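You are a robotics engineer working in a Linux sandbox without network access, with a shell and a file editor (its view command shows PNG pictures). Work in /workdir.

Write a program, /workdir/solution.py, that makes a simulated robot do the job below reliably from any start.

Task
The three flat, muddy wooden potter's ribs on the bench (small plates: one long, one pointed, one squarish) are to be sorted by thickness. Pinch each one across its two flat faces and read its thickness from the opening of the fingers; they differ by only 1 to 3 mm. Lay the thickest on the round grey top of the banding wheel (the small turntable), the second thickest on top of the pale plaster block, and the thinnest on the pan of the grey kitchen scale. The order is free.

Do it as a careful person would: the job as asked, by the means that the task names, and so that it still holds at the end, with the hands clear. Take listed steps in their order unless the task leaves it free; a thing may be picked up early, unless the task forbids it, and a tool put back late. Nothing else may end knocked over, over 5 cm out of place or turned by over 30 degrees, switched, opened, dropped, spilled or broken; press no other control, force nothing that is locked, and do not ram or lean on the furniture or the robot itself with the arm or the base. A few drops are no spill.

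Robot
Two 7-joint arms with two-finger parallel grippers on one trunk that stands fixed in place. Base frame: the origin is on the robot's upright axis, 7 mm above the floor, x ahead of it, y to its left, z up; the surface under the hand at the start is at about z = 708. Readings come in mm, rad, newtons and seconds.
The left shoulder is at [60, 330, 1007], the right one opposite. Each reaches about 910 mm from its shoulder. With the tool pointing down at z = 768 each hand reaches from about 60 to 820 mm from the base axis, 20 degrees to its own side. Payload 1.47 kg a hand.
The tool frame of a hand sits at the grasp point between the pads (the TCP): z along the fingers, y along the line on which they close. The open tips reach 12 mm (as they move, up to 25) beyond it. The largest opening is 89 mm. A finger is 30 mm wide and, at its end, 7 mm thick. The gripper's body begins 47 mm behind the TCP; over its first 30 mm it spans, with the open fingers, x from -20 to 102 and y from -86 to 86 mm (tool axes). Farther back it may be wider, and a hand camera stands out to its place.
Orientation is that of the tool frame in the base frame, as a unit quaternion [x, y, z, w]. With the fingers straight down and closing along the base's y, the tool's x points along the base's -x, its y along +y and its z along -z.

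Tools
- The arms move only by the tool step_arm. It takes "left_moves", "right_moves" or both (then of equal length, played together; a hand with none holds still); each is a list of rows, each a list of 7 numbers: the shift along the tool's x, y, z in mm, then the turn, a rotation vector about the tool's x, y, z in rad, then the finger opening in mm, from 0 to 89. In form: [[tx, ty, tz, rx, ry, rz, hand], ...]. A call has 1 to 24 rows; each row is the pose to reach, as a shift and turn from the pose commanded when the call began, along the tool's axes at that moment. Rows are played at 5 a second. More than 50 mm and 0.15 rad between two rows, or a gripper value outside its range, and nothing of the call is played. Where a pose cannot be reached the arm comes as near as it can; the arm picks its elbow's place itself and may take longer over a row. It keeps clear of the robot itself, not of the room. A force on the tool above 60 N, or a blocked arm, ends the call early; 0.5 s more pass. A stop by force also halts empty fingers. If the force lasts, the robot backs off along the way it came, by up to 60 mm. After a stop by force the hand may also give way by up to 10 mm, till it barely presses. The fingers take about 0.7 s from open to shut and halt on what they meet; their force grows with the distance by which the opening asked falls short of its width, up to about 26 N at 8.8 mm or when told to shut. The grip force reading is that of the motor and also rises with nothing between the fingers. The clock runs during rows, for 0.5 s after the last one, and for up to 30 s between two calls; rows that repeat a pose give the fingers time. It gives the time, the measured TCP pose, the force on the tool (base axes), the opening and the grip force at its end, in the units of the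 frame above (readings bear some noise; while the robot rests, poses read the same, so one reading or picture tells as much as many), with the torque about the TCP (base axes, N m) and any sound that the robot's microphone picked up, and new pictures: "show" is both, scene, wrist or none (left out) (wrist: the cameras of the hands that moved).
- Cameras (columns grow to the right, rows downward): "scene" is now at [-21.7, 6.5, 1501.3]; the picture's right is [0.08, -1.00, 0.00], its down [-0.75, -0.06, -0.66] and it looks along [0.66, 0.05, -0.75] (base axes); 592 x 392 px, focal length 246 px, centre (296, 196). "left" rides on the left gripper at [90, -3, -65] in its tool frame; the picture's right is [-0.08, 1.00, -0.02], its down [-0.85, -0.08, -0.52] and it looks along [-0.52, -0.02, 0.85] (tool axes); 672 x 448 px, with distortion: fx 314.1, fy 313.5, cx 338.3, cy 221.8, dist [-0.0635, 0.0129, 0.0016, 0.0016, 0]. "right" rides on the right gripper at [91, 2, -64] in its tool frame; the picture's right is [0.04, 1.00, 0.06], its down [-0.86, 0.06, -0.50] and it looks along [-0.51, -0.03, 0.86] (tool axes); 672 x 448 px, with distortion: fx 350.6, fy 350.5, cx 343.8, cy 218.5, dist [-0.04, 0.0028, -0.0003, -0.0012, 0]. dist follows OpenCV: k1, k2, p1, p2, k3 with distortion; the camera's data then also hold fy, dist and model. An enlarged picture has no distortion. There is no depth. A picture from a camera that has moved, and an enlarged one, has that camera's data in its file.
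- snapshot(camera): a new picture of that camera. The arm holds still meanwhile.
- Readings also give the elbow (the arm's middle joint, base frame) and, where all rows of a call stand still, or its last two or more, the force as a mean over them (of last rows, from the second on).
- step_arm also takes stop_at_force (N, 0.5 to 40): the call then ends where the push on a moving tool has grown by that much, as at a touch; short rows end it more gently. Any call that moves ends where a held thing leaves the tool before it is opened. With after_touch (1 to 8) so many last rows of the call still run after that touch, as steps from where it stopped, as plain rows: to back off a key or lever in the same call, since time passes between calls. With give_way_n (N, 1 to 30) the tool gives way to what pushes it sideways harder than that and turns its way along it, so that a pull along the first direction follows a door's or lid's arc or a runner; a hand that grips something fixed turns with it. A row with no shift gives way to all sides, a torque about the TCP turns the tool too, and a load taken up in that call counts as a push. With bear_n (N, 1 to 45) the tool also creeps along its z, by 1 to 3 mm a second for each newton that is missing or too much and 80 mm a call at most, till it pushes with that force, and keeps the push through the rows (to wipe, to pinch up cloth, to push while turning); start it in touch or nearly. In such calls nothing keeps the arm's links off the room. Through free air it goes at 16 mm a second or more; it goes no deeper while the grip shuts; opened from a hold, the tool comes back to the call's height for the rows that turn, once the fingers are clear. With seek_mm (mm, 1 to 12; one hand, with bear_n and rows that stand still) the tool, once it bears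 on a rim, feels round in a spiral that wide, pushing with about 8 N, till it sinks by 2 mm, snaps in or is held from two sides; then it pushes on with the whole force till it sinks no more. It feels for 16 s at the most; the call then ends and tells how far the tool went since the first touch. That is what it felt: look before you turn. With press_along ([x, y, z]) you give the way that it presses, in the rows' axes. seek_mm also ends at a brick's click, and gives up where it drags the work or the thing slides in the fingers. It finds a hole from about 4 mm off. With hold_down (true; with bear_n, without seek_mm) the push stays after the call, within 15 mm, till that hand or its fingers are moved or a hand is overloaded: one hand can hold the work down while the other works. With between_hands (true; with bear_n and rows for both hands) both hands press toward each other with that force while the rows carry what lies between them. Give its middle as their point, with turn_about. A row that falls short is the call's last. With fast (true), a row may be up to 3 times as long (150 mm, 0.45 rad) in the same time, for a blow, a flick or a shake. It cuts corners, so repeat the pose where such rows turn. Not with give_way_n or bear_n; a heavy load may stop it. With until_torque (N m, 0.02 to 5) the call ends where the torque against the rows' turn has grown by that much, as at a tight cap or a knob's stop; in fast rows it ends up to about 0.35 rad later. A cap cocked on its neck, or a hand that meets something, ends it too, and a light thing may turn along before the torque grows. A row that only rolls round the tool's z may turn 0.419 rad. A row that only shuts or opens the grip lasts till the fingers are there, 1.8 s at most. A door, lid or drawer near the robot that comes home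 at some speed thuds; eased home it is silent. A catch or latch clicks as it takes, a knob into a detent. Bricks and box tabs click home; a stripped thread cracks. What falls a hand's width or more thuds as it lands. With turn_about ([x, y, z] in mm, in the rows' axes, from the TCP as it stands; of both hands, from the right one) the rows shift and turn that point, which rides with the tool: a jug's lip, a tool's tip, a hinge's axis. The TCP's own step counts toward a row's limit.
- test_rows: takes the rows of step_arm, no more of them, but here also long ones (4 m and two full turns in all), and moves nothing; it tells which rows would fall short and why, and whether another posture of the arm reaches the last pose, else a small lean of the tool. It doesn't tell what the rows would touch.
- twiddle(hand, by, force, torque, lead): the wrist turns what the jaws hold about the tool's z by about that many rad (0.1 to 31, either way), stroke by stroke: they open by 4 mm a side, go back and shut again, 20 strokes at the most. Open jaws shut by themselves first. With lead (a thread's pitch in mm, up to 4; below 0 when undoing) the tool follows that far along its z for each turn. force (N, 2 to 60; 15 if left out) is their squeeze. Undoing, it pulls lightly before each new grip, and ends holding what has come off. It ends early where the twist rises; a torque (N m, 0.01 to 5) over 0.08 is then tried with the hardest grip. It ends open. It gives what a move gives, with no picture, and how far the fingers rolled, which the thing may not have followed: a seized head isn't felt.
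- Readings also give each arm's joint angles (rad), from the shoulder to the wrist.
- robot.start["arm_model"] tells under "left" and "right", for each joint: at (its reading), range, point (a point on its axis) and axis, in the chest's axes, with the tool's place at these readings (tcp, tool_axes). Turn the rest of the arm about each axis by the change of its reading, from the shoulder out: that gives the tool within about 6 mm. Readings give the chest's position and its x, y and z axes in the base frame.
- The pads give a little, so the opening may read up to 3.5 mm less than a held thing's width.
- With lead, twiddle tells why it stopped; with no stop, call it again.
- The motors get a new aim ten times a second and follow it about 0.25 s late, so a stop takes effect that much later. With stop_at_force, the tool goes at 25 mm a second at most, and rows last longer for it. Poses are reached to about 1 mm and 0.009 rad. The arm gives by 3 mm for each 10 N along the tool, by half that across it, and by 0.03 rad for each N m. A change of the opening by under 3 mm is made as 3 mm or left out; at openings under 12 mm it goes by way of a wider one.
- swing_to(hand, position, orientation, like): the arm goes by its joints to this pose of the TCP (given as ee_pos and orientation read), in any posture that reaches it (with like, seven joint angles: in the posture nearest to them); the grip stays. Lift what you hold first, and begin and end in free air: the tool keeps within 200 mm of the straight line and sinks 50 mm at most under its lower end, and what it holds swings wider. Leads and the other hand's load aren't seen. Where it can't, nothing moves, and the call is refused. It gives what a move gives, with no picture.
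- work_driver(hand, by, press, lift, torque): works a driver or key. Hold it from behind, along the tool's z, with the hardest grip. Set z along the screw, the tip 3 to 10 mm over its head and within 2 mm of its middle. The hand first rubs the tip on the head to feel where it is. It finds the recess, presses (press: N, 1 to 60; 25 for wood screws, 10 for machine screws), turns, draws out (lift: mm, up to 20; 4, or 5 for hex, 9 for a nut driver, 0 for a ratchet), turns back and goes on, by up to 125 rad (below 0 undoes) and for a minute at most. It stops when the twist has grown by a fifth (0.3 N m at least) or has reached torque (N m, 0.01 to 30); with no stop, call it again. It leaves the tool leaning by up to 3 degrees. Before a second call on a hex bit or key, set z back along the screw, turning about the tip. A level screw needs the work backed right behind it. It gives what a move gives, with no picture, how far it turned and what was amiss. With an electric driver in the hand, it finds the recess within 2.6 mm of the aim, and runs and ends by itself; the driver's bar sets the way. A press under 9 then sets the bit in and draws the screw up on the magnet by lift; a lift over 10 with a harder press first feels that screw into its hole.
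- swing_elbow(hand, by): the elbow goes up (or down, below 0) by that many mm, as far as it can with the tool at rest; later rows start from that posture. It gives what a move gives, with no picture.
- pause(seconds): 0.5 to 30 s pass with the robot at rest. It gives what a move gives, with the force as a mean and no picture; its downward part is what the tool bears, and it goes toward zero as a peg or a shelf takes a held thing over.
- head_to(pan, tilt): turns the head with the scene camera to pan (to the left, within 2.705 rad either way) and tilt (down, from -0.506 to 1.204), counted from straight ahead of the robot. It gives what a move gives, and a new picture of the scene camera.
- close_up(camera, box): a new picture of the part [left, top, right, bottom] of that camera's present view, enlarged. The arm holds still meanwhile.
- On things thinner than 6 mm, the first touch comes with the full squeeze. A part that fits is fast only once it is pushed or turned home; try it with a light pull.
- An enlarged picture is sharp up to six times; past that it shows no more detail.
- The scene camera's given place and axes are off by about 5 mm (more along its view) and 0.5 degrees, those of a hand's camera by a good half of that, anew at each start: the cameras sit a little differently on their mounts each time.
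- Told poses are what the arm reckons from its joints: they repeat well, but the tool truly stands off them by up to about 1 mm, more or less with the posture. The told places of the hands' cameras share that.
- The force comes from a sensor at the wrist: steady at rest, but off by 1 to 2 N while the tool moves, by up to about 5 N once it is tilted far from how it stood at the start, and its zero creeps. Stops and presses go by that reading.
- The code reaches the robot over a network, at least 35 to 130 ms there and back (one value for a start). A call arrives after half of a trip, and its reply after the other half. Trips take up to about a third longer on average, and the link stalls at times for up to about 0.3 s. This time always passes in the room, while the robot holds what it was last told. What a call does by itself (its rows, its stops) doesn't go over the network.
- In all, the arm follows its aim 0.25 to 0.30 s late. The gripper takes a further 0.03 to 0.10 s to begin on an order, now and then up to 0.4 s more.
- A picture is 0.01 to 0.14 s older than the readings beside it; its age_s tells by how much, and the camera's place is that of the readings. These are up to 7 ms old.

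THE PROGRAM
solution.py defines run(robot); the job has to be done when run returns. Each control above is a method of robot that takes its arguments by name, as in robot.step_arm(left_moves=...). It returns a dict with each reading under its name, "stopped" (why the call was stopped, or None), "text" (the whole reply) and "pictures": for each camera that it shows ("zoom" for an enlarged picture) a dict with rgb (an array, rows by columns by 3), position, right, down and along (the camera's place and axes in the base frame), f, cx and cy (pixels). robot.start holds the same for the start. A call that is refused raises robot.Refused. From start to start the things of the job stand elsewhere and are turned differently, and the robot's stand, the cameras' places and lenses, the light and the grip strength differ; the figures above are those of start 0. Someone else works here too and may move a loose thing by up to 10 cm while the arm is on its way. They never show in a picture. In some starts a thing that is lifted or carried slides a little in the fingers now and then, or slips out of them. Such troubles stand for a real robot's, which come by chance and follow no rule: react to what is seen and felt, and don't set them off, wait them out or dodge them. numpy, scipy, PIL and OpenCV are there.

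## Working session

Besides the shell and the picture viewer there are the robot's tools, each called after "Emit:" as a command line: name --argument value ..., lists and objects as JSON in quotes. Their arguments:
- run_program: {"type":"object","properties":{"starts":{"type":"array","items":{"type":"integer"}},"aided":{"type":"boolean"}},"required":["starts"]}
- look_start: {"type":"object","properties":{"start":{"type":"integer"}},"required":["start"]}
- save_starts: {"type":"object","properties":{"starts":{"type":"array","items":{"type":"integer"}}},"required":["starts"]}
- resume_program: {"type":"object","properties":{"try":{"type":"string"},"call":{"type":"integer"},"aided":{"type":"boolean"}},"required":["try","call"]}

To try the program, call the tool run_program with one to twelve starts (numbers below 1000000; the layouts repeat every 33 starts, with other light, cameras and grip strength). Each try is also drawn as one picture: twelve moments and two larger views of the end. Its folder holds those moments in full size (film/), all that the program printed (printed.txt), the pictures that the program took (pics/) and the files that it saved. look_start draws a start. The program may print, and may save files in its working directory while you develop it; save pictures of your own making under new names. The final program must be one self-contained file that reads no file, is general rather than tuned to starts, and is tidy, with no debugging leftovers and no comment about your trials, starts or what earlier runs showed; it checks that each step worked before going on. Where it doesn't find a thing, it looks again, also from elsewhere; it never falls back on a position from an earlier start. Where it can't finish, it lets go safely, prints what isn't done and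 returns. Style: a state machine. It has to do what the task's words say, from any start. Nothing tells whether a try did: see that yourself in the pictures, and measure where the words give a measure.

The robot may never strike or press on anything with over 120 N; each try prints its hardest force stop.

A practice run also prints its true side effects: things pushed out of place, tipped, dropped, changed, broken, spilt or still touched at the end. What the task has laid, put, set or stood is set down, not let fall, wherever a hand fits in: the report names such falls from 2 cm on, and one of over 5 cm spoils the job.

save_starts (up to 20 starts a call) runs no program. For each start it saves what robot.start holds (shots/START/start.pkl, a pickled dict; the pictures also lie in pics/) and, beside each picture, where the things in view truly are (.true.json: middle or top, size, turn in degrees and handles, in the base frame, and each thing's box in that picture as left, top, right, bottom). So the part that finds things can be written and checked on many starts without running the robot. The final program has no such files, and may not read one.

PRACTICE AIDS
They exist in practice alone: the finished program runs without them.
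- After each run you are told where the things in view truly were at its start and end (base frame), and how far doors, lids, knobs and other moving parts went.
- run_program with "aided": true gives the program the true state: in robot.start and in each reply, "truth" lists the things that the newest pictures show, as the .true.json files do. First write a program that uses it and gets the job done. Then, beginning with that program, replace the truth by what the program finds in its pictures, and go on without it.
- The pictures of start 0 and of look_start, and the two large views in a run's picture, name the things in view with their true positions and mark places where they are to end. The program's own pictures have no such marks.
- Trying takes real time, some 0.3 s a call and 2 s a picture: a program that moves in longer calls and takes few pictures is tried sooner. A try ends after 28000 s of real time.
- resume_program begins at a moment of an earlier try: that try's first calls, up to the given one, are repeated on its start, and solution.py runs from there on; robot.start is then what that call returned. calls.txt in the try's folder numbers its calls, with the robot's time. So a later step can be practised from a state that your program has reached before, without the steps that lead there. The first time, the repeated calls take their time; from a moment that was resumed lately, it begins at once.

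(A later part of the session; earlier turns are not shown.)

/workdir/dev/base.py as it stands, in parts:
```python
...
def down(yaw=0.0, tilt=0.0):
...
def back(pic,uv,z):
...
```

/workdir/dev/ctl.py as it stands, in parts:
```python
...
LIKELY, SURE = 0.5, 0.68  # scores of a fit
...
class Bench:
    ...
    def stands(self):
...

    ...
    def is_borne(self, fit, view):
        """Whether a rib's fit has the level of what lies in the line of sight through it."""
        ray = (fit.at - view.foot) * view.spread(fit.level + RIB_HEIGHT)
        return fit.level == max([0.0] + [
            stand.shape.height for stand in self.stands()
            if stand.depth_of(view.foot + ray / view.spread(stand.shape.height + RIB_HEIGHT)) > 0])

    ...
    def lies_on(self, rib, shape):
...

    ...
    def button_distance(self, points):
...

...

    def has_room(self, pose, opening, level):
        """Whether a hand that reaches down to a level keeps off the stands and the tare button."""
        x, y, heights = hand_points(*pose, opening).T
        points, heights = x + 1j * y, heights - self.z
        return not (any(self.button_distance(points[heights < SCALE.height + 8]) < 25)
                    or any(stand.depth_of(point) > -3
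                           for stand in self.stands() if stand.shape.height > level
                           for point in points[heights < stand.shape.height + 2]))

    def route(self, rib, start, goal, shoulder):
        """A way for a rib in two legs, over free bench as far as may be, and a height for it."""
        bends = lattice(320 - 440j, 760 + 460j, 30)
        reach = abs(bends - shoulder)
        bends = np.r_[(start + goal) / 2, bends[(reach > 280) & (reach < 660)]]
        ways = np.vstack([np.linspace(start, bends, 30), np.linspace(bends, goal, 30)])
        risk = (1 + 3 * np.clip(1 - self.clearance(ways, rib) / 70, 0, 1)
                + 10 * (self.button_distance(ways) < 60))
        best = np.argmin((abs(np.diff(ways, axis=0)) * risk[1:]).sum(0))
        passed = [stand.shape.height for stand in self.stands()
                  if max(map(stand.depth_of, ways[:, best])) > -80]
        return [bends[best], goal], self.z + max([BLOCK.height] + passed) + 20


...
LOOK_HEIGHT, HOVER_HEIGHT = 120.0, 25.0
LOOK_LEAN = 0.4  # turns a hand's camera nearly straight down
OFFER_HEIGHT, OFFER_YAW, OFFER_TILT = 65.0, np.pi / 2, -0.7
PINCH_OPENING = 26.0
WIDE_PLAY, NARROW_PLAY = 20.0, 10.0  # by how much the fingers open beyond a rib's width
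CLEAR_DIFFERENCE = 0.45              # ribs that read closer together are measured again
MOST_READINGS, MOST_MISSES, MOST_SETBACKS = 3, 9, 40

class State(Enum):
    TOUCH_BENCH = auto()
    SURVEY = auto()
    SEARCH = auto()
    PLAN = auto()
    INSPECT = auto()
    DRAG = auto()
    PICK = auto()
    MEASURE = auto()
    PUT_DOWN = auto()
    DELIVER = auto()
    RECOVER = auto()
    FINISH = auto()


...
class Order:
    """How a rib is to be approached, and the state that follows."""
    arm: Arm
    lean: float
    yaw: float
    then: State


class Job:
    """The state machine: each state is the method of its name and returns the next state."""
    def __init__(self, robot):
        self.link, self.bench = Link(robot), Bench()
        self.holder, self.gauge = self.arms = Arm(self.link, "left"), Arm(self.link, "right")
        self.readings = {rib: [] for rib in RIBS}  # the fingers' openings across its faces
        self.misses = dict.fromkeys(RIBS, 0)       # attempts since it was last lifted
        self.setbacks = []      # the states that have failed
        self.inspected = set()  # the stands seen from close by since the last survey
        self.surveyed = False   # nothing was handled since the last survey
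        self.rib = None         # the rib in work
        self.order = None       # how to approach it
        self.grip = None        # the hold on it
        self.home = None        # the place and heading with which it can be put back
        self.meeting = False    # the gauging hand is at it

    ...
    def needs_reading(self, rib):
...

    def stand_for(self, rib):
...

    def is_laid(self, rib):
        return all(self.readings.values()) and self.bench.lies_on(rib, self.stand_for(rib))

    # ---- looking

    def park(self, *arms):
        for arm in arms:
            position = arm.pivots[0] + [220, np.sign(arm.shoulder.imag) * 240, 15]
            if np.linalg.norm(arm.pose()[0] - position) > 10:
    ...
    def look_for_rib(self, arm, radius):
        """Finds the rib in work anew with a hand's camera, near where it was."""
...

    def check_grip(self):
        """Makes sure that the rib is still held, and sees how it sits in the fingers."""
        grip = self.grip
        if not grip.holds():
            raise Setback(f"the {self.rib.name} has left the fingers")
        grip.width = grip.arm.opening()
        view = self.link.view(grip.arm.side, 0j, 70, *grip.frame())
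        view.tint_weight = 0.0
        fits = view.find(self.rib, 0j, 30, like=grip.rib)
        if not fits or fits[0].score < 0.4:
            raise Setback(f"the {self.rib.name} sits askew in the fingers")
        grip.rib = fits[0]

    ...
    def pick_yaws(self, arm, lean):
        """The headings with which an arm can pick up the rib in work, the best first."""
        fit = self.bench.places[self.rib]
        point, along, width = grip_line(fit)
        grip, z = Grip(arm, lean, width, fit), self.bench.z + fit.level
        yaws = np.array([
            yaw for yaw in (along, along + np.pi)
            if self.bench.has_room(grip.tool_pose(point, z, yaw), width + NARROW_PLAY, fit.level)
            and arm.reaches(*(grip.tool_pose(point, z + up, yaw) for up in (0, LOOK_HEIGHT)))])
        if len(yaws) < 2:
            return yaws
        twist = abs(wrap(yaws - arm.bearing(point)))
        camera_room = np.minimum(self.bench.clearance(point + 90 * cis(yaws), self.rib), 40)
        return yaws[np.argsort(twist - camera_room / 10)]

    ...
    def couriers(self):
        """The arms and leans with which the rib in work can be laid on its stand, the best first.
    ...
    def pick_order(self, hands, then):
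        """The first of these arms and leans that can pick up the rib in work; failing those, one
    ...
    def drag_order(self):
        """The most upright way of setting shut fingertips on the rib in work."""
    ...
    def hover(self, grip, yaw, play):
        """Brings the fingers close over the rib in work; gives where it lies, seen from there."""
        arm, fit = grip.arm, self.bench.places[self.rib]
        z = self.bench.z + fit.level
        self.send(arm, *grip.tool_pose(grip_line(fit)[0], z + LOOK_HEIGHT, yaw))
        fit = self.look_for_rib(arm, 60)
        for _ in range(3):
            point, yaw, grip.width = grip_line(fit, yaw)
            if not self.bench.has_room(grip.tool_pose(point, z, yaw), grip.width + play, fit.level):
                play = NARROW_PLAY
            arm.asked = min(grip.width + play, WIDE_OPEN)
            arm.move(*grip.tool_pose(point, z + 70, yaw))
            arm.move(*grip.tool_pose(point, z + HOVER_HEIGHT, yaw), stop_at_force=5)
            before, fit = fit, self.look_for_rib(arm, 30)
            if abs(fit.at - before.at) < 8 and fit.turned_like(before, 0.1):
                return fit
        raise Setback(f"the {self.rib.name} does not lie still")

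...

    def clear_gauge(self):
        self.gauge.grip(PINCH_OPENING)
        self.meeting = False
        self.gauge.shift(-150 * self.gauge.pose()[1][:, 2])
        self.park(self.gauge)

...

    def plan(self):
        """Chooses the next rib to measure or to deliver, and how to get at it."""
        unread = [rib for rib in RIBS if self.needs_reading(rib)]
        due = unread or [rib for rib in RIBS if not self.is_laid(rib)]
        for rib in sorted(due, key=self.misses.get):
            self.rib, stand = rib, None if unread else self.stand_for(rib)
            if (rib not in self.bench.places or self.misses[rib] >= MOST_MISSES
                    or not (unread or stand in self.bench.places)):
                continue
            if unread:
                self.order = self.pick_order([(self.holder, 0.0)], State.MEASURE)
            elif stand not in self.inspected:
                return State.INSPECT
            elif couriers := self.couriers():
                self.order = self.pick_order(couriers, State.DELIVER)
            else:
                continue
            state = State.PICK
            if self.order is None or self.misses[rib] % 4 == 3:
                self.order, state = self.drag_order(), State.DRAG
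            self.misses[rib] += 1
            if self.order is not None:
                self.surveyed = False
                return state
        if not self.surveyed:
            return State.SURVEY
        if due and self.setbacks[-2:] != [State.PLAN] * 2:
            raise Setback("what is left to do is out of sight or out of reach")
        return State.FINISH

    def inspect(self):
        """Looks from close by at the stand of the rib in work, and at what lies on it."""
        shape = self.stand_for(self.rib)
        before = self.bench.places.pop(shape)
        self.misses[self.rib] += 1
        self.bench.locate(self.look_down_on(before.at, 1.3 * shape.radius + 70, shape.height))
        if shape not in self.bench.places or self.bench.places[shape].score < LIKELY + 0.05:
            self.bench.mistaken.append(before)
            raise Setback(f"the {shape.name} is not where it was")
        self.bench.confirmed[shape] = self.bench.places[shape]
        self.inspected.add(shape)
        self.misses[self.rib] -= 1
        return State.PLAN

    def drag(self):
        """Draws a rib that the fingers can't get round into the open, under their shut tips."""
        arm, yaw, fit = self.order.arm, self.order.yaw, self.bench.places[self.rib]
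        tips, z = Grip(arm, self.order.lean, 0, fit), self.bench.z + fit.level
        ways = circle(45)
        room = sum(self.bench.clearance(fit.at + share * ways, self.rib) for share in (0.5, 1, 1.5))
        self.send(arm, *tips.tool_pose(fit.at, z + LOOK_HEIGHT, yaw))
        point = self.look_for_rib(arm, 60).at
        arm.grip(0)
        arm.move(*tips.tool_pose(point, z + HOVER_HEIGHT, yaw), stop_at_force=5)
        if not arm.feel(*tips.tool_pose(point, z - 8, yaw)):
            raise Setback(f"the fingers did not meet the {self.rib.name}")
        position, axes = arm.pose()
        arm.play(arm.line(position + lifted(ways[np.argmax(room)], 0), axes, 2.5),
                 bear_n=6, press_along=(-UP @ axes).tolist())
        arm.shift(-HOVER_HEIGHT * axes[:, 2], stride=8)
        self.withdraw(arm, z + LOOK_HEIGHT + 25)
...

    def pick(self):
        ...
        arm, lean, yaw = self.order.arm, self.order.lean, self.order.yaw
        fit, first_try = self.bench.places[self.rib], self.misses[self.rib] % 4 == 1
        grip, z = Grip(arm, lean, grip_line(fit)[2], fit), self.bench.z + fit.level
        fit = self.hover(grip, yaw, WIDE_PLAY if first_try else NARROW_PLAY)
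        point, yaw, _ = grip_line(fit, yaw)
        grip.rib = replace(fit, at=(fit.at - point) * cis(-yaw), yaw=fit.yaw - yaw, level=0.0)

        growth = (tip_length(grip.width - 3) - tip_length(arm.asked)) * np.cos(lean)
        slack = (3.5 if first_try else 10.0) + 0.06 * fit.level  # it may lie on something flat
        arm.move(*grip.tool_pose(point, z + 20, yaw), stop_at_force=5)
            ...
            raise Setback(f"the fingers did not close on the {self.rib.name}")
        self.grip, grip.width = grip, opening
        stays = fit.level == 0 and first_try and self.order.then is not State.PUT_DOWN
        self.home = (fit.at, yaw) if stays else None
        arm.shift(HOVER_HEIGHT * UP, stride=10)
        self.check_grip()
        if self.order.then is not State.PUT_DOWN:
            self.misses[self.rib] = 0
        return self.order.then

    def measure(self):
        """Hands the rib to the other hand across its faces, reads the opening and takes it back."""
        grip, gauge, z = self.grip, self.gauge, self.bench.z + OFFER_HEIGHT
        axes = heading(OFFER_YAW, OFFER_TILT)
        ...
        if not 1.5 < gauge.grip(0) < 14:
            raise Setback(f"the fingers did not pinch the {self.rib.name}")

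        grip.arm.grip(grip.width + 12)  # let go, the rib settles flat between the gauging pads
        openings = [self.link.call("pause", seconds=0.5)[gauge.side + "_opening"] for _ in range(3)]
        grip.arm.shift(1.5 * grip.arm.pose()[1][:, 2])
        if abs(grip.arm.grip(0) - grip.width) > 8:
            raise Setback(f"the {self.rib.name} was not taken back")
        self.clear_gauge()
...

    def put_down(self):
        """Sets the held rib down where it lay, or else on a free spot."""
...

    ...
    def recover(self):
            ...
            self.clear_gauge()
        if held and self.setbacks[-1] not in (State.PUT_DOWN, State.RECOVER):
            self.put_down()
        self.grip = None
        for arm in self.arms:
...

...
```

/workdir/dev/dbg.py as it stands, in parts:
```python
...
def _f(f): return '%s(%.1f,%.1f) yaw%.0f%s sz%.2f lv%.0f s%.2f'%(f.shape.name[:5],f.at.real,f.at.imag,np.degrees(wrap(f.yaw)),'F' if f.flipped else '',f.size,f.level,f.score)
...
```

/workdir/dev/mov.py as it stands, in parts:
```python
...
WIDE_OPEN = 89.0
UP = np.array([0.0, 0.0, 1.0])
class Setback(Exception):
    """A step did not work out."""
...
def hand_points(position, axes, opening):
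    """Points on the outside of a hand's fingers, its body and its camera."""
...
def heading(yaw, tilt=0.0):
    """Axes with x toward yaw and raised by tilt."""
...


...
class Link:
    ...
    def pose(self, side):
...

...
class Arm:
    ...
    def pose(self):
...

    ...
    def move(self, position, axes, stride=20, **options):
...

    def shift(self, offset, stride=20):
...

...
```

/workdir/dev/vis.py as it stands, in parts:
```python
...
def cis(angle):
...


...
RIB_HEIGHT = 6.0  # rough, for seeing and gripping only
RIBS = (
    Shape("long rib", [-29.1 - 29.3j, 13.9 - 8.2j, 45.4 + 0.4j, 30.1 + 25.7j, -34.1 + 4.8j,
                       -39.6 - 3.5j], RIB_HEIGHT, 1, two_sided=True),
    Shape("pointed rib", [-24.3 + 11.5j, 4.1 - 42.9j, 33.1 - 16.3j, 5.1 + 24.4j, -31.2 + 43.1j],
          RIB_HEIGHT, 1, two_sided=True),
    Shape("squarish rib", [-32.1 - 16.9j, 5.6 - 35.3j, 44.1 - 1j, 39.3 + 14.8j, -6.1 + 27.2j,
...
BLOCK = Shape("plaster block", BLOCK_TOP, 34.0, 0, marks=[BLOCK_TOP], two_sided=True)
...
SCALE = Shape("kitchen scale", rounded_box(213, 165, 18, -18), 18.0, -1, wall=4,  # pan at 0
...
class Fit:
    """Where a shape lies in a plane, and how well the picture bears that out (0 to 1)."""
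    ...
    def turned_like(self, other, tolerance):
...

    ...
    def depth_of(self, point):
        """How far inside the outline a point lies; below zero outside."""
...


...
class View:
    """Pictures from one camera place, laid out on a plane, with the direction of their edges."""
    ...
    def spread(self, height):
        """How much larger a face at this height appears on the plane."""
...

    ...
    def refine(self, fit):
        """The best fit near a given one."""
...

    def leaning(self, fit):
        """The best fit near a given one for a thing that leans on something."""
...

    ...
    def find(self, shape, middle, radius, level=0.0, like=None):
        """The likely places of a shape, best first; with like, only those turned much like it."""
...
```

```bash
cd /workdir; cat dev/vis.py
```

```text
"""Sorts three potter's ribs by thickness.

The left hand lifts each rib by its edges and hands it to the right one, which pinches it across
its flat faces and reads its opening. Then the ribs are laid, from thick to thin, on the banding
wheel, the plaster block and the kitchen scale. Things are found by their outlines.
"""
from dataclasses import dataclass, replace
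from enum import Enum, auto
from itertools import combinations, product

import cv2
import numpy as np
from scipy import ndimage, optimize
from scipy.spatial.transform import Rotation

# --------------------------------------------------------------------------- things
# Points of a plane are complex numbers x + iy in mm; a turn is a product with cis(angle).


def cis(angle):
    return np.exp(1j * angle)


def flat(point):
    return complex(point[0], point[1])


def lifted(point, z):
    point = np.asarray(point)
    return np.stack([point.real, point.imag, np.full(point.shape, z, float)], -1)


def contour(points, kind=np.int32):
    return np.stack([points.real, points.imag], -1).astype(kind)


def wrap(angle):
    return (angle + np.pi) % (2 * np.pi) - np.pi


def circle(radius, middle=0):
    return middle + radius * cis(np.arange(72) * np.pi / 36)


def rounded_box(length, width, radius, middle=0):
    corners = [complex(a * (length / 2 - radius), b * (width / 2 - radius))
               for a, b in ((1, 1), (-1, 1), (-1, -1), (1, -1))]
    return np.concatenate([middle + corner + radius * cis((k + np.linspace(0, 1, 5)) * np.pi / 2)
                           for k, corner in enumerate(corners)])


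def rim_samples(polygon, spacing):
    """Evenly spaced points on a counter-clockwise polygon, and its outward normals there."""
    sides = np.roll(polygon, -1) - polygon
    ends = np.cumsum(abs(sides))
    way = np.arange(spacing / 2, ends[-1], spacing)
    k = np.searchsorted(ends, way)
    along = sides[k] / abs(sides[k])
    return polygon[k] + sides[k] + (way - ends[k]) * along, -1j * along


class Shape:
    """A thing's top face, its height and the depth of the side wall under the face.

    Its tint is +1 if it is more orange than the bench, -1 if it is greyer. Marks are further
    lines on the face. A ringed face is round, and its lines count however faint they are.
    """

    def __init__(self, name, outline, height, tint, wall=None, marks=(), two_sided=False,
                 ringed=False):
        self.name, self.height, self.tint, self.wall = name, height, tint, wall or height
        self.outline, self.ringed = np.array(outline, complex), ringed
        self.radius = abs(self.outline).max()
        self.faces = (False, True) if two_sided else (False,)
        self.yaws = [0.0] if ringed else np.arange(0, 2 * np.pi, 6 / self.radius)
        self.sizes = (1.02,) if self.radius < 55 else (0.97, 1.03)
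        samples = [rim_samples(line, 2.0) for line in (self.outline, *marks)]
        self.points, self.normals = (np.concatenate(part) for part in zip(*samples))
        self.on_rim = np.arange(len(self.points)) < len(samples[0][0])

    def agreement(self, edges, tints, normals, tint_weight):
        """How well edges and changes of tint agree with lines that have these normals."""
        if self.ringed:
            edges = edges / (abs(edges) + 0.01)
        back, tint = np.conj(normals), self.tint * tint_weight
        return ((edges * back ** 2).real - tint * (tints * back).real) / (1 + abs(tint))


RIB_HEIGHT = 6.0  # rough, for seeing and gripping only
RIBS = (
    Shape("long rib", [-29.1 - 29.3j, 13.9 - 8.2j, 45.4 + 0.4j, 30.1 + 25.7j, -34.1 + 4.8j,
                       -39.6 - 3.5j], RIB_HEIGHT, 1, two_sided=True),
    Shape("pointed rib", [-24.3 + 11.5j, 4.1 - 42.9j, 33.1 - 16.3j, 5.1 + 24.4j, -31.2 + 43.1j],
          RIB_HEIGHT, 1, two_sided=True),
    Shape("squarish rib", [-32.1 - 16.9j, 5.6 - 35.3j, 44.1 - 1j, 39.3 + 14.8j, -6.1 + 27.2j,
                           -36.9 + 27.7j], RIB_HEIGHT, 1, two_sided=True),
)
WHEEL = Shape("banding wheel", circle(107), 81.0, -1, wall=14,
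              marks=[circle(radius) for radius in (15, 25, 35, 45, 55, 65, 80)], ringed=True)
BLOCK_TOP = np.array([-7 - 58.9j, 43.5 - 33.2j, 21.4 + 51.1j, -28.5 + 42.4j, -48.5 + 23.2j])
BLOCK = Shape("plaster block", BLOCK_TOP, 34.0, 0, marks=[BLOCK_TOP], two_sided=True)
TARE_BUTTON = -102 - 54j
SCALE = Shape("kitchen scale", rounded_box(213, 165, 18, -18), 18.0, -1, wall=4,  # pan at 0
              marks=[rounded_box(24, 59, 1, -102), circle(9, TARE_BUTTON)] * 2)
STANDS = (WHEEL, BLOCK, SCALE)  # for the ribs from thick to thin
LEEWAY = {WHEEL: 45.0, BLOCK: 0.0, SCALE: 25.0}  # how far from the middle a rib may be laid


@dataclass
class Fit:
    """Where a shape lies in a plane, and how well the picture bears that out (0 to 1)."""
    shape: Shape
    at: complex
    yaw: float
    flipped: bool = False
    size: float = 1.0
    level: float = 0.0  # height of what it lies on, over the plane
    score: float = 0.0
    slope: complex = 0j  # points uphill, if it leans on something

    def turned(self, vectors):
        return (np.conj(vectors) if self.flipped else vectors) * cis(self.yaw)

    def turned_like(self, other, tolerance):
        return len(self.shape.yaws) == 1 or (self.flipped == other.flipped
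                                             and abs(wrap(self.yaw - other.yaw)) < tolerance)

    def rises(self, points):
        return (self.turned(points) * np.conj(self.slope)).real

    def placed(self, points):
        return self.at + self.size * self.turned(points) - self.rises(points) * self.slope / 2

    def outline(self):
        return self.placed(self.shape.outline)[::-1 if self.flipped else 1]

    def depth_of(self, point):
        """How far inside the outline a point lies; below zero outside."""
        return cv2.pointPolygonTest(contour(self.outline(), np.float32),
                                    (float(point.real), float(point.imag)), True)


# --------------------------------------------------------------------------- seeing


def sample(field, cells):
    return ndimage.map_coordinates(field, [cells.imag, cells.real], order=1)


def project(picture, points):
    rays = points - np.asarray(picture["position"])
    depth = np.maximum(rays @ picture["along"], 1.0)
    x, y = rays @ picture["right"] / depth, rays @ picture["down"] / depth
    if picture.get("dist") is not None:
        k1, k2, p1, p2, k3 = picture["dist"]
        r2 = np.minimum(x * x + y * y, 2.5)
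        gain = 1 + r2 * (k1 + r2 * (k2 + r2 * k3))
        x, y = (x * gain + 2 * p1 * x * y + p2 * (r2 + 2 * x * x),
                y * gain + 2 * p2 * x * y + p1 * (r2 + 2 * y * y))
    return np.stack([picture["cx"] + picture["f"] * x,
                     picture["cy"] + picture.get("fy", picture["f"]) * y], -1)


class View:
    """Pictures from one camera place, laid out on a plane, with the direction of their edges."""

    def __init__(self, pictures, low, high, step, origin, axes=np.eye(3)):
        self.low, self.step, self.origin, self.axes = low, step, origin, axes
        self.tint_weight = 1.0  # 0 where things are not seen against the bench
        eye = axes.T @ (np.asarray(pictures[0]["position"]) - origin)
        self.foot, self.eye_height = flat(eye), eye[2]
        self.grid = (np.arange(low.real, high.real, step)[None, :]
                     + 1j * np.arange(low.imag, high.imag, step)[:, None])
        points = origin + lifted(self.grid, 0) @ axes.T
        self.colour = np.zeros((*self.grid.shape, 3), np.float32)
        slopes = np.zeros((*self.grid.shape, 3), np.complex64)
        best = np.full(self.grid.shape, 4.0)
        for picture in pictures:
            pixels = project(picture, points).astype(np.float32)
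            margin = np.minimum(pixels, picture["rgb"].shape[1::-1] - pixels).min(-1)
            red, green, blue = cv2.split(np.log(picture["rgb"].astype(np.float32) + 15))
            colour = cv2.merge([(red + green + blue) / 3, 1.5 * (red - blue), 2 * (red - green)])
            colour = cv2.remap(colour, pixels - 0.5, None, cv2.INTER_LINEAR,
                               borderMode=cv2.BORDER_REPLICATE)
            colour = cv2.GaussianBlur(colour, (0, 0), 0.9)
            slope = cv2.Sobel(colour, -1, 1, 0) + 1j * cv2.Sobel(colour, -1, 0, 1)
            use = margin > best
            best[use], self.colour[use], slopes[use] = margin[use], colour[use], slope[use] / 8
        self.seen = best > 4
        self.contrast = abs(slopes[..., 0]) / step
        energy = abs(slopes) ** 2
        self.sharp = ((slopes ** 2).sum(-1) / self.yardstick(energy.sum(-1)),
                      slopes[..., 1] / np.sqrt(self.yardstick(energy[..., 1])))
        self.soft = tuple(ndimage.gaussian_filter(field, 1.5 / step) for field in self.sharp)

    def yardstick(self, energy):
        """What an edge is weighed against: itself, the strongest one beside it, and the grain."""
        grain = np.median(energy[self.seen]) if self.seen.any() else 1.0
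        strongest = ndimage.maximum_filter(energy, 5)
        return 0.7 * energy + 0.3 * strongest + 3 * grain + 1e-6

    def spread(self, height):
        """How much larger a face at this height appears on the plane."""
        return self.eye_height / (self.eye_height - height)

    def cells(self, points, heights=0.0):
        """The cells on which points at these heights appear."""
        return (self.foot + (points - self.foot) * self.spread(heights) - self.low) / self.step

    def hide(self, corners):
        """Leaves out what a convex body with these corners covers."""
        x, y, heights = ((corners - self.origin) @ self.axes).T
        clear = np.ones(self.grid.shape, np.uint8)
        cv2.fillConvexPoly(clear, cv2.convexHull(contour(self.cells(x + 1j * y, heights))), 0)
        self.seen &= clear > 0
        for field in self.sharp + self.soft:
            field *= clear

    def silhouette(self, fit):
        """The cells on which a thing's silhouette falls, and its outward normals there."""
        shape = fit.shape
        points, normals = fit.placed(shape.points), fit.turned(shape.normals)
        wall_shows = shape.on_rim & (((points - self.foot) * np.conj(normals)).real < 0)
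        rises = fit.rises(shape.points)
        heights = fit.level + shape.height - shape.wall * wall_shows + rises - rises.min()
        return self.cells(points, heights), normals

    def share_seen(self, fit):
        return sample(self.seen.astype(np.float32), self.silhouette(fit)[0]).mean()

    def improve(self, fit, fields):
        def varied(x):
            turn, growth, *slope = x[2:] / fit.shape.radius
            return replace(fit, at=fit.at + complex(*x[:2]), yaw=fit.yaw + turn,
                           size=fit.size + growth, slope=fit.slope + 3 * complex(*slope))

        def cost(x):
            trial = varied(x)
            cells, normals = self.silhouette(trial)
            edges, tints = (sample(field, cells) for field in fields)
            weights = self.tint_weight * fit.shape.on_rim
            return (5 * max(0.0, abs(trial.size - 1) - 0.09, abs(trial.slope) - 0.6)
                    - fit.shape.agreement(edges, tints, normals, weights).mean())

        count = 6 if fit.slope else 4
        simplex = 1.5 * np.eye(count + 1, count, -1)
        found = optimize.minimize(cost, simplex[0], method="Nelder-Mead",
                                  options=dict(initial_simplex=simplex, xatol=0.1, fatol=1e-3))
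        return replace(varied(found.x), score=-float(found.fun))

    def refine(self, fit):
        """The best fit near a given one."""
        return self.improve(self.improve(fit, self.soft),
                            self.soft if fit.shape.ringed else self.sharp)

    def leaning(self, fit):
        """The best fit near a given one for a thing that leans on something."""
        return max((self.refine(replace(fit, slope=slope)) for slope in circle(0.3)[::12]),
                   key=lambda trial: trial.score)

    def scan(self, trials, middle, radius):
        """Slides each trial over the plane within a circle; gives its best few places."""
        cell, bins = 2.0, 48
        shape, skip = trials[0].shape, round(cell / self.step)
        spread = self.spread(trials[0].level + shape.height)
        places = self.foot + (self.grid[::skip, ::skip] - self.foot) / spread
        inside = abs(places - middle) < radius
        if not inside.any():
            return []
        window = ndimage.find_objects(inside.astype(int))[0]
        places, inside = places[window], inside[window]
        rows, columns = places.shape
        pad = int(1.1 * shape.radius * spread / cell)
        padded = tuple(slice(part.start, part.stop + 2 * pad) for part in window)
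        edges, tints = (np.pad(field[::skip, ::skip], pad)[padded] for field in self.soft)
        votes = [shape.agreement(edges, tints, normal, self.tint_weight / 2)
                 for normal in cis(2 * np.pi * np.arange(bins) / bins)]
        votes = [cv2.dilate(vote.astype(np.float32), None) for vote in votes]
        few = slice(None, None, max(1, len(shape.points) // (300 if shape.ringed else 70)))
        peaks = []
        for trial in trials:
            offsets = np.round(trial.placed(shape.points[few]) * spread / cell) + pad * (1 + 1j)
            turns = np.round(np.angle(trial.turned(shape.normals[few])) * bins / (2 * np.pi))
            total = np.where(inside, 0, -1e3).astype(np.float32)
            for x, y, k in np.array([offsets.real, offsets.imag, turns], int).T:
                total += votes[k][y:y + rows, x:x + columns]
            for _ in range(3):
                y, x = np.unravel_index(np.argmax(total), total.shape)
                if total[y, x] > 0:
                    peaks.append(replace(trial, at=places[y, x], score=total[y, x]))
                total[max(0, y - 15):y + 15, max(0, x - 15):x + 15] = 0
        return peaks

    def find(self, shape, middle, radius, level=0.0, like=None):
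        """The likely places of a shape, best first; with like, only those turned much like it."""
        trials = [Fit(shape, 0j, yaw, flipped, size, level)
                  for flipped in shape.faces for yaw in shape.yaws for size in shape.sizes]
        if like is not None:
            trials = [trial for trial in trials if trial.turned_like(like, 0.7)]
        chosen = []
        for peak in sorted(self.scan(trials, middle, radius), key=lambda fit: -fit.score):
            near = [fit for fit in chosen if abs(peak.at - fit.at) < 25]
            if len(near) < 3 and not any(peak.turned_like(fit, 0.3) for fit in near):
                chosen.append(peak)
            if len(chosen) >= (16 if radius > 200 else 5):
                break
        return sorted(map(self.refine, chosen), key=lambda fit: -fit.score)

    def busy(self):
        """The cells that show edges of things (not specks of mud), or no bench at all."""
        labels, _ = ndimage.label(ndimage.binary_dilation(self.contrast > 0.04, iterations=2))
        long = np.array([False] + [max(labels[box].shape) * self.step > 45
                                   for box in ndimage.find_objects(labels)])
        light = self.colour[..., 0]
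        return long[labels] | (light < np.median(light[self.seen]) - 0.7) | ~self.seen
```

```bash
cd /workdir; sed -n 320,360p dev/ctl.py; cat dev/dbg.py dev/stress.py; cat st.py lg.sh; ls; ls runs 2>/dev/null | tail -5
```

```text
        """The first of these arms and leans that can pick up the rib in work; failing those, one
        that can bring it to a free spot."""
        options = [(arm, lean, then) for arm, lean in hands]
        options += [(arm, lean, State.PUT_DOWN)
                    for lean in (0.0, 0.2, 0.35, 0.5) for arm in self.arms]
        for arm, lean, state in options:
            yaws = self.pick_yaws(arm, lean)
            if len(yaws):
                choice = self.misses[self.rib] // 2 + len(self.setbacks) // 10
                return Order(arm, lean, yaws[choice % len(yaws)], state)
        return None

    def drag_order(self):
        """The most upright way of setting shut fingertips on the rib in work."""
        fit = self.bench.places[self.rib]
        z = self.bench.z + fit.level + RIB_HEIGHT
        arms = sorted(self.arms, key=lambda arm: abs(fit.at - arm.shoulder))
        for lean, twist, arm in product((0.0, 0.3, 0.5, 0.7), (0, -0.7, 0.7, -1.4, 1.4), arms):
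            yaw, tips = arm.bearing(fit.at) + twist, Grip(arm, lean, 0, fit)
            poses = [tips.tool_pose(fit.at, z + up, yaw) for up in (0, LOOK_HEIGHT)]
            if self.bench.has_room(poses[0], 0, fit.level) and arm.reaches(*poses):
                return Order(arm, lean, yaw, State.SURVEY)
        return None

    def pinch_pose(self, origin, axes, back):
        """The gauging hand's pose across the free end of the held rib, drawn back by so much."""
        rim = rim_samples(self.grip.rib.outline(), 1.0)[0]
        edge = -FINGER_WIDTH / 2 - 5
        end = rim[rim.real < edge - 4]
        if len(end) == 0 or end.real.min() > edge - 11:
            raise Setback(f"too little of the {self.rib.name} stands out of the fingers")
        middle = (end.imag.min() + end.imag.max()) / 2
        x, y, z = axes.T
        return (origin + axes @ [edge - tip_length(15) - back, middle, RIB_HEIGHT / 2],
                np.column_stack([-y, -z, x]))

    # ---- handling

    def hover(self, grip, yaw, play):
        """Brings the fingers close over the rib in work; gives where it lies, seen from there."""
        arm, fit = grip.arm, self.bench.places[self.rib]


# ---- development hooks
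import pickle as _pk, time as _tm, traceback as _tb
_LOG=open('log.txt','w'); _V=[]; _J=[]
def _L(*a): _LOG.write(" ".join(map(str,a))+"\n"); _LOG.flush()
def _f(f): return '%s(%.1f,%.1f) yaw%.0f%s sz%.2f lv%.0f s%.2f'%(f.shape.name[:5],f.at.real,f.at.imag,np.degrees(wrap(f.yaw)),'F' if f.flipped else '',f.size,f.level,f.score)
_call=Link.call; _n=[0]; _T={}
def _c(self,control,**k):
    r=_call(self,control,**k); _n[0]+=1
    h=k.get('hand') or ('left' if 'left_moves' in k else 'right')
    if 'left_ee_pos' in r:
        _L('  #%d %.1f %s %s'%(_n[0],r['t'],control,h[0]),r[h+'_ee_pos'],'op',r[h+'_opening'],'F',r[h+'_force'],'g',r[h+'_grip_force'],'q3 %.2f q7 %.2f'%(r[h+'_joint angles'][2],r[h+'_joint angles'][6]),(r['stopped'] or '')[:110],[ (a,b) for a,b in r.items() if 'sound' in a or 'hear' in a] or '')
    for t in r.get('truth',[]):
        if 'rib' in t['name'] or 'block' in t['name']:
            v=(t.get('centre'),t.get('yaw'),t.get('tilt'))
            if _T.get(t['name'])!=v: _T[t['name']]=v; _L('     TRUE',t['name'][:6],*v)
    return r
Link.call=_c
_vi=View.__init__
def _v(self,pictures,*a):
    _vi(self,pictures,*a); self.rec=dict(n=_n[0],pics=[{**p,'rgb':cv2.imencode('.png',p['rgb'])[1]} for p in pictures],args=a,finds=[]); _V.append(self.rec)
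View.__init__=_v
_fi=View.find
def _fd(self,shape,middle,radius,level=0.0,like=None):
    F=_fi(self,shape,middle,radius,level,like); d=lambda f:(f.at,f.yaw,f.flipped,f.size,f.level,f.score)
    self.rec['finds'].append((shape.name,middle,radius,level,like and d(like),[d(f) for f in F]))
    o=[f for f in F if abs(f.at-F[0].at)>12 or not f.turned_like(F[0],.2)]
    if F and (F[0].score>.4 or len(self.rec['pics'])==1): _L('    find v%d r%d'%(len(_V)-1,radius),_f(F[0]),'next %.2f'%o[0].score if o else '','share %.2f -> %.2f'%(self.share_seen(F[0]),F[0].score/max(.2,self.share_seen(F[0]))) if level<0 else '')
    return F
View.find=_fd
def _w(name):
    m=getattr(Job,name)
    def g(self):
        _L('==',name,self.rib and self.rib.name,self.order and (self.order.arm.side,self.order.lean),'bench %.1f'%self.bench.z,'cpu %.0f'%_tm.process_time())
        try: r=m(self)
        except Setback as e: _L('!! SETBACK',e); raise
        if name in('survey','search','touch_bench','inspect'): _L('   places',[_f(f) for f in self.bench.places.values()])
        return r
    setattr(Job,name,g)
for _s in State: _w(_s.name.lower())
_run=run
def run(robot):
    try: _run(robot)
    except BaseException: print(_tb.format_exc()[-700:])
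    finally: _pk.dump(_V,open('views.pkl','wb'))

# ---- recovery test: the own hand lets ribs go at awkward places
_init=Job.__init__
def _i(self,robot):
    _init(self,robot)
    for r,t in zip(RIBS,(8,6,5)): self.readings[r].append(t)
    self.rng=np.random.default_rng(int(abs(robot.start['pictures']['scene']['position'][0])*1000))
    self.left={r:3 for r in RIBS}
    self.cal=[complex(*t['centre'][:2]) for t in robot.start['truth'] if 'calli' in t['name']]
Job.__init__=_i
_del=Job.deliver
def _d(self):
    if self.left[self.rib]==0: return _del(self)
    self.left[self.rib]-=1
    g=self.grip; st=self.bench.places[self.stand_for(self.rib)]; rng=self.rng
    for _ in range(500):
        if self.left[self.rib]==0 and self.cal and st.shape is not BLOCK:
            p=self.cal[rng.integers(len(self.cal))]+complex(*rng.normal(0,[15,40])); kind='callipers'
        else:
            p=st.at+rng.uniform(40,220)*cis(np.angle(400+100j-st.at)+rng.uniform(-.7,.7)); kind='edge'
            if not -55<st.depth_of(p)<8 or self.bench.button_distance(p)<60: continue
        yaw=g.arm.bearing(p)+rng.normal(0,.5)
        if p.real>310 and g.arm.reaches(g.tool_pose(p,self.bench.z+100,yaw)): break
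    self.carry_to(p,yaw); g.arm.grip(g.width+10); self.grip=None
    raise Setback('TEST %s %s %.0f'%(self.rib.name[:5],kind,st.depth_of(p)))
Job.deliver=_d
import builtins as _b
def print(*a):
    s=' '.join(map(str,a)); _L('PRINT',s)
    if 'Not done' in s or 'Error' in s: _b.print(s)
# compact story of runs: python3 st.py 011
import sys,glob,re
for d in sorted(glob.glob(f'runs/{sys.argv[1]}*')):
    out=[]
    for n,l in enumerate(open(d+'/log.txt'),1):
        m=re.match(r"== (pick|drag) (\w)\w+ rib \('(\w)\w+', ([\d.]+)",l)
        if m: out.append('%s-%s:%s%s'%m.groups())
        elif l.startswith('== search'): out.append('SEARCH')
        elif l.startswith('== put_down'): out.append('put')
        elif l.startswith('!!'):
            t=l[11:].strip().replace('the ','').replace('is not where it was','gone').replace('fingers did not ','no ')
            if 'held thing left' in t: t='SLIP'
            out.append(('\n  ' if 'TEST' in t else '')+'[%d %s]'%(n,t[:44]))
    print(d,' '.join(out))
# usage: lg.sh rundir pattern before after [max]
grep -m${5:-1} -B$3 -A$4 "$2" runs/$1/log.txt | sed 's/ F \[[^]]*\]//; s/q3.*q7 [-0-9.]*//; s/step_arm//; s/stopped in row/stop/' | cut -c1-${W:-90}
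__pycache__
a.png
b.png
build.sh
dev
lg.sh
pics
runs
shots
solution.py
st.py
start0
011_start0
011_start10
011_start18
011_start3
012_start10
```

```bash
cd /workdir; sed -n 296,322p dev/ctl.py; ls runs/012_start10; cat runs/012_start10/printed.txt | tail -20; python3 st.py 012
```

```text
        z = self.bench.z + stand.shape.height
        for short in np.arange(0, LEEWAY[stand.shape] + 1, 5):
            place = stand.at - short * cis(outward)
            point = grip.over(place + spare * cis(outward), yaw)
            if grip.arm.reaches(*(grip.tool_pose(point, z + up, yaw) for up in (0, HOVER_HEIGHT))):
                return place, yaw
        return None

    def couriers(self):
        """The arms and leans with which the rib in work can be laid on its stand, the best first.

        Leaning fingers reach farther, but hold less of the rib's edges.
        """
        stand, options = self.bench.places[self.stand_for(self.rib)], []
        for arm in self.arms:
            for lean in (0.0, 0.1, 0.2, 0.3, 0.45):
                pose = self.laying_pose(Grip(arm, lean, 45, Fit(self.rib, 0j, 0)), stand, spare=10)
                if pose is not None:
                    cost = (abs(pose[0] - stand.at) + 400 * lean ** 2
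                            + 0.01 * abs(stand.at - arm.shoulder))
                    options.append((cost, arm, lean))
        return [option[1:] for option in sorted(options, key=lambda option: option[0])]

    def pick_order(self, hands, then):
        """The first of these arms and leans that can pick up the rib in work; failing those, one
        that can bring it to a free spot."""
        options = [(arm, lean, then) for arm, lean in hands]
calls.txt
film
film.png
log.txt
pics
printed.txt
solution.py
views.pkl
runs/012_start10 pick-l:l0.1 pick-l:l0.1 [86 long rib gone] pick-p:r0.0 pick-p:r0.0 [171 no get down beside pointed rib] pick-s:r0.0 [204 squarish rib gone] SEARCH pick-l:l0.2 [253 long rib does not lie still] pick-p:r0.0 drag-p:r0.0 drag-p:r0.0 pick-s:r0.0 drag-s:r0.0 pick-s:r0.0 drag-s:r0.0 [553 squarish rib gone] SEARCH pick-s:l0.45 [595 squarish rib gone] pick-l:l0.2 [636 long rib does not lie still] pick-p:r0.0 pick-p:r0.0 drag-s:r0.0 [768 squarish rib gone] SEARCH drag-l:l0.0 drag-s:r0.0 [847 squarish rib gone] SEARCH pick-l:l0.2 pick-l:l0.1 pick-l:r0.2 put pick-l:l0.1 pick-s:r0.0 pick-s:r0.0 [1143 squarish rib gone] SEARCH pick-s:r0.0 [1191 squarish rib gone] SEARCH pick-s:r0.0 [1241 squarish rib gone] SEARCH drag-s:l0.0 pick-s:r0.0 [1341 squarish rib sits askew in fingers] put pick-s:r0.0 [1392 squarish rib gone] SEARCH pick-s:r0.0 [1450 squarish rib sits askew in fingers] put drag-s:l0.0 pick-s:r0.0
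```

View /workdir/start0/pics/000_scene.png

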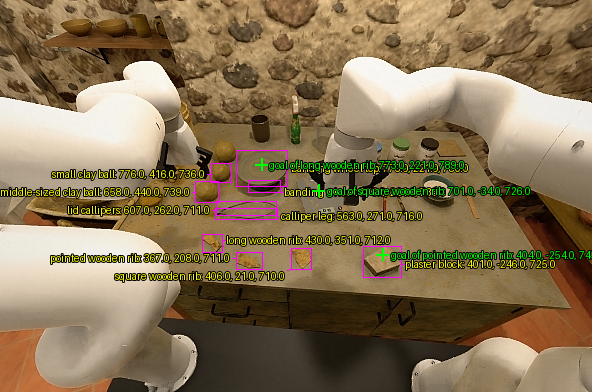

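```bash
cd /workdir; cp dev/ctl.py dev/ctl_v2.py; python3 - <<'EOF'
import re
def sub(s,a,b):
    assert s.count(a)==1,(s.count(a),a)
    return s.replace(a,b)
v=open('dev/vis.py').read()
v=sub(v,'''    def busy(self):
''','''    def find_again(self, known, radius):
        """The best fit near where a thing lay before; it may have turned, or lean on something."""
        def merit(fit):
            return fit.score - 0.36 * abs(fit.at - known.at) / radius - 0.07 * bool(fit.slope)

        fits = self.find(known.shape, known.at, radius, like=known) + [self.refine(known)]
        if max(fit.score for fit in fits) < 0.75:
            fits += self.find(known.shape, known.at, radius)
            fits += [self.leaning(fit) for fit in sorted(fits, key=merit)[-4:]]
        return max(fits, key=merit)

    def busy(self):
''')
v=sub(v,'''    def outline(self):
        return self.placed''','''    def top(self):
        return self.level + self.shape.height

    def mirrored(self):
        return replace(self, at=np.conj(self.at), yaw=-self.yaw, flipped=not self.flipped)

    def outline(self):
        return self.placed''')
v=sub(v,"heights = fit.level + shape.height - shape.wall","heights = fit.top() - shape.wall")
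v=sub(v,"self.spread(trials[0].level + shape.height)","self.spread(trials[0].top())")
open('dev/vis.py','w').write(v)

s=open('dev/ctl.py').read()
s=sub(s,"view.spread(fit.level + RIB_HEIGHT)","view.spread(fit.top())")
s=sub(s,'''    def has_room(self, pose, opening, level):
        """Whether a hand that reaches down to a level keeps off the stands and the tare button."""
        x, y, heights = hand_points(*pose, opening).T
        points, heights = x + 1j * y, heights - self.z
        return not (any(self.button_distance(points[heights < SCALE.height + 8]) < 25)
                    or any(stand.depth_of(point) > -3
                           for stand in self.stands() if stand.shape.height > level
                           for point in points[heights < stand.shape.height + 2]))
''','''    def has_room(self, pose, opening, rib):
        """Whether a hand that reaches for a rib keeps off the other things and the tare button."""
        x, y, heights = hand_points(*pose, opening).T
        points, heights = x + 1j * y, heights - self.z
        things = [fit for shape, fit in self.places.items()
                  if shape is not rib and fit.top() > self.places[rib].level]
        return not (any(self.button_distance(points[heights < SCALE.height + 8]) < 25)
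                    or any(thing.depth_of(point) > -3
                           for thing in things for point in points[heights < thing.top() + 2]))
''')
s=sub(s,"max([BLOCK.height] + passed) + 20","max([SCALE.height] + passed) + 20")
s=sub(s,"OFFER_TILT = 65.0,","OFFER_TILT = 60.0,")
s=sub(s,"MOST_READINGS, MOST_MISSES, MOST_SETBACKS = 3, 9, 40","MOST_READINGS, MOST_BALKS, MOST_TRIES, MOST_SETBACKS = 3, 3, 30, 50")
s=sub(s,"    MEASURE = auto()\n","    HAND_OVER = auto()\n    MEASURE = auto()\n")
s=sub(s,'''        self.misses = dict.fromkeys(RIBS, 0)       # attempts since it was last lifted
''','''        self.tries = dict.fromkeys(RIBS, 0)        # how often it was taken in hand or looked for
        self.balks = dict.fromkeys(RIBS, 0)        # failed grasps where it lies now
        self.faces = {}         # rib: which way up it lay at first
        self.fallen = set()     # the ribs that were lifted and not set down since
''')
s=sub(s,'''        return all(self.readings.values()) and self.bench.lies_on(rib, self.stand_for(rib))
''','''        return all(self.readings.values()) and self.bench.lies_on(rib, self.stand_for(rib))

    def needs_turning(self, rib):
        """Whether a fall has left a rib upside down."""
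        return (rib in self.faces and rib in self.bench.places and self.tries[rib] < MOST_TRIES / 2
                and self.bench.places[rib].flipped != self.faces[rib])
''')
a=s.index("        fit = self.bench.places[self.rib]\n        view = self.link.view(arm.side, fit.at"); b=s.index("    def check_grip")
s=s[:a]+'''        known = self.bench.places[self.rib]
        view = self.link.view(arm.side, known.at, self.rib.radius + radius,
                              (self.bench.z + known.level) * UP)
        fit = view.find_again(replace(known, level=0.0), radius)
        expected = known.score > SURE and fit.turned_like(known, 0.7)
        if fit.score < (LIKELY if expected else SURE):
            self.bench.mistaken.append(known)
            raise Setback(f"the {self.rib.name} is not where it was")
        self.bench.places[self.rib] = replace(fit, level=known.level,
                                              score=max(known.score, fit.score))
        return self.bench.places[self.rib]

'''+s[b:]
s=sub(s,"width + NARROW_PLAY, fit.level)","width + NARROW_PLAY, self.rib)")
s=sub(s,"choice = self.misses[self.rib] // 2 + len(self.setbacks) // 10","choice = self.balks[self.rib] // 2 + self.tries[self.rib] // 8")
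s=sub(s,'''        z = self.bench.z + fit.level + RIB_HEIGHT
        arms''','''        z = self.bench.z + fit.top()
        arms''')
s=sub(s,'''for up in (0, LOOK_HEIGHT)]
            if self.bench.has_room(poses[0], 0, fit.level)''','''for up in (3, LOOK_HEIGHT)]
            if self.bench.has_room(poses[0], 0, self.rib)''')
s=sub(s,'''        fit = self.look_for_rib(arm, 60)
        for _ in range(3):''','''        fit = self.look_for_rib(arm, 60)
        self.balks[self.rib] += 1
        for _ in range(3):''')
s=sub(s,"grip.width + play, fit.level):","grip.width + play, self.rib):")
s=sub(s,'''        self.grip = None
        self.bench.places[self.rib] = replace(grip.rib''','''        self.grip = None
        self.fallen.discard(self.rib)
        self.bench.places[self.rib] = replace(grip.rib''')
s=sub(s,'''    def clear_gauge(self):''','''    def turn_over(self):
        """Rolls the rib over in the gauging hand, and sets the open holding hand round it again."""
        position, axes = self.holder.pose()
        _, across, along = axes.T
        pinch, pinch_axes = self.gauge.pose()
        aside = 2 * across * ((pinch - position) @ across)
        self.holder.shift(-60 * along)
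        for roll in (-np.pi / 2, -np.pi):
            self.gauge.move(pinch, pinch_axes @ heading(roll))
        self.holder.asked = min(self.grip.width + WIDE_PLAY, WIDE_OPEN)
        self.holder.shift(aside)
        self.holder.move(position + aside + 3 * along, axes, stride=5, stop_at_force=5)
        self.grip.rib = self.grip.rib.mirrored()

    def clear_gauge(self):''')
a=s.index("    def plan(self):"); b=s.index("        if not self.surveyed:")
s=s[:a]+'''    def plan(self):
        """Chooses the next rib to measure or to deliver, and how to get at it."""
        ribs, places = sorted(RIBS, key=self.tries.get), self.bench.places
        due = [(rib, None) for rib in ribs if self.needs_reading(rib) or self.needs_turning(rib)]
        if all(self.readings.values()):
            due += [(rib, self.stand_for(rib)) for rib in ribs
                    if rib in self.fallen or not self.is_laid(rib)]
        for rib, stand in due:
            if rib in places and (stand is None or stand in places) and self.tries[rib] < MOST_TRIES:
                self.rib = rib
                if stand is not None and stand not in self.inspected:
                    return State.INSPECT
                self.order = self.order_for(stand)
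                self.tries[rib] += 1
                self.fallen.discard(rib)
                if self.order is not None:
                    self.surveyed = False
                    return self.order.first
'''+s[b:]
s=sub(s,'''    def pinch_pose(self, origin''','''    def order_for(self, stand):
        """How to begin taking the rib in work to a stand or, without one, to the gauging hand."""
        hands = self.couriers() if stand else [(self.holder, 0.0)]
        if not hands:
            return None
        order = self.pick_order(hands, State.DELIVER if stand else State.HAND_OVER)
        if stand and self.is_laid(self.rib):  # it fell there: lay it anew, if that is easily done
            return order if order and order.then is State.DELIVER else None
        if order is None or self.balks[self.rib] >= MOST_BALKS:
            return self.drag_order() or order
        return order

    def pinch_pose(self, origin''')
s=sub(s,'''    """How a rib is to be approached, and the state that follows."""
    arm: Arm
    lean: float
    yaw: float
''','''    """How a rib is to be approached, the state that does so and the one that follows."""
    arm: Arm
    lean: float
    yaw: float
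    first: State
''')
s=sub(s,"yaws[choice % len(yaws)], state)","yaws[choice % len(yaws)], State.PICK, state)")
s=sub(s,"Order(arm, lean, yaw, State.SURVEY)","Order(arm, lean, yaw, State.DRAG, State.SURVEY)")
s=sub(s,"        self.misses[self.rib] += 1\n        self.bench.locate","        self.tries[self.rib] += 1\n        self.bench.locate")
s=sub(s,"        self.misses[self.rib] -= 1\n","        self.tries[self.rib] -= 1\n")
s=sub(s,'''        point = self.look_for_rib(arm, 60).at
''','''        point = self.look_for_rib(arm, 60).at
        self.balks[self.rib] = 0
''')
s=sub(s,"fit, first_try = self.bench.places[self.rib], self.misses[self.rib] % 4 == 1","fit, balks = self.bench.places[self.rib], self.balks[self.rib]")
s=sub(s,"WIDE_PLAY if first_try else NARROW_PLAY","NARROW_PLAY if balks else WIDE_PLAY")
s=sub(s,'''        grip.rib = replace(fit, at=(fit.at - point) * cis(-yaw), yaw=fit.yaw - yaw, level=0.0)
''','''        grip.rib = Fit(self.rib, (fit.at - point) * cis(-yaw), fit.yaw - yaw, fit.flipped, fit.size)
''')
s=sub(s,"slack = (3.5 if first_try else 10.0) + 0.06 * fit.level  # it may lie on something flat","slack = 0.06 * fit.level + (10.0 if balks > 1 or fit.slope else 3.5)  # it may lie on a tool")
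s=sub(s,'''        self.grip, grip.width = grip, opening
        stays = fit.level == 0 and first_try and self.order.then is not State.PUT_DOWN
        self.home = (fit.at, yaw) if stays else None
        arm.shift(HOVER_HEIGHT * UP, stride=10)
        self.check_grip()
        if self.order.then is not State.PUT_DOWN:
            self.misses[self.rib] = 0
        return self.order.then

    def measure(self):
        """Hands the rib to the other hand across its faces, reads the opening and takes it back."""
''','''        self.grip, grip.width, self.balks[self.rib] = grip, opening, 0
        self.fallen.add(self.rib)
        awkward = fit.level or fit.slope or balks or self.order.then is State.PUT_DOWN
        self.home = None if awkward else (fit.at, yaw)
        arm.shift(HOVER_HEIGHT * UP, stride=10)
        self.check_grip()
        return self.order.then

    def hand_over(self):
        """Offers the rib to the gauging hand, which pinches it across its faces."""
''')
s=sub(s,'''            raise Setback(f"the fingers did not pinch the {self.rib.name}")

''','''            raise Setback(f"the fingers did not pinch the {self.rib.name}")
        return State.MEASURE

    def measure(self):
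        """Leaves the rib to the gauging hand, reads that hand's opening and takes the rib back."""
        grip, gauge = self.grip, self.gauge
''')
s=sub(s,'''        grip.arm.shift(1.5 * grip.arm.pose()[1][:, 2])
''','''        if self.needs_turning(self.rib):
            self.turn_over()
        grip.arm.shift(1.5 * grip.arm.pose()[1][:, 2])
''')
s=sub(s,'''State.RECOVER):
            self.put_down()''','''State.RECOVER):
            self.home = None
            self.put_down()''')
open('dev/ctl.py','w').write(s)
EOF
grep -n "misses" dev/*.py | grep -v ctl_v; awk 'length>100{print FILENAME": "FNR}' dev/vis.py dev/mov.py dev/ctl.py
cat >> dev/dbg.py <<'EOF'
_fa=View.find_again
def _fa2(self,known,radius):
    f=_fa(self,known,radius); _L('    again',_f(f),'slope %.2f'%abs(f.slope),'d %.1f'%abs(f.at-known.at)); return f
View.find_again=_fa2
EOF
cat > dev/turn.py <<'EOF'

# ---- turn-over test: each rib is taken to lie upside down
class _Faces(dict):
    def setdefault(self,k,v): return dict.setdefault(self,k,not v)
_init=Job.__init__
def _i(self,robot):
    _init(self,robot); self.faces=_Faces()
Job.__init__=_i
EOF
```

```text
dev/ctl.py: 503
```

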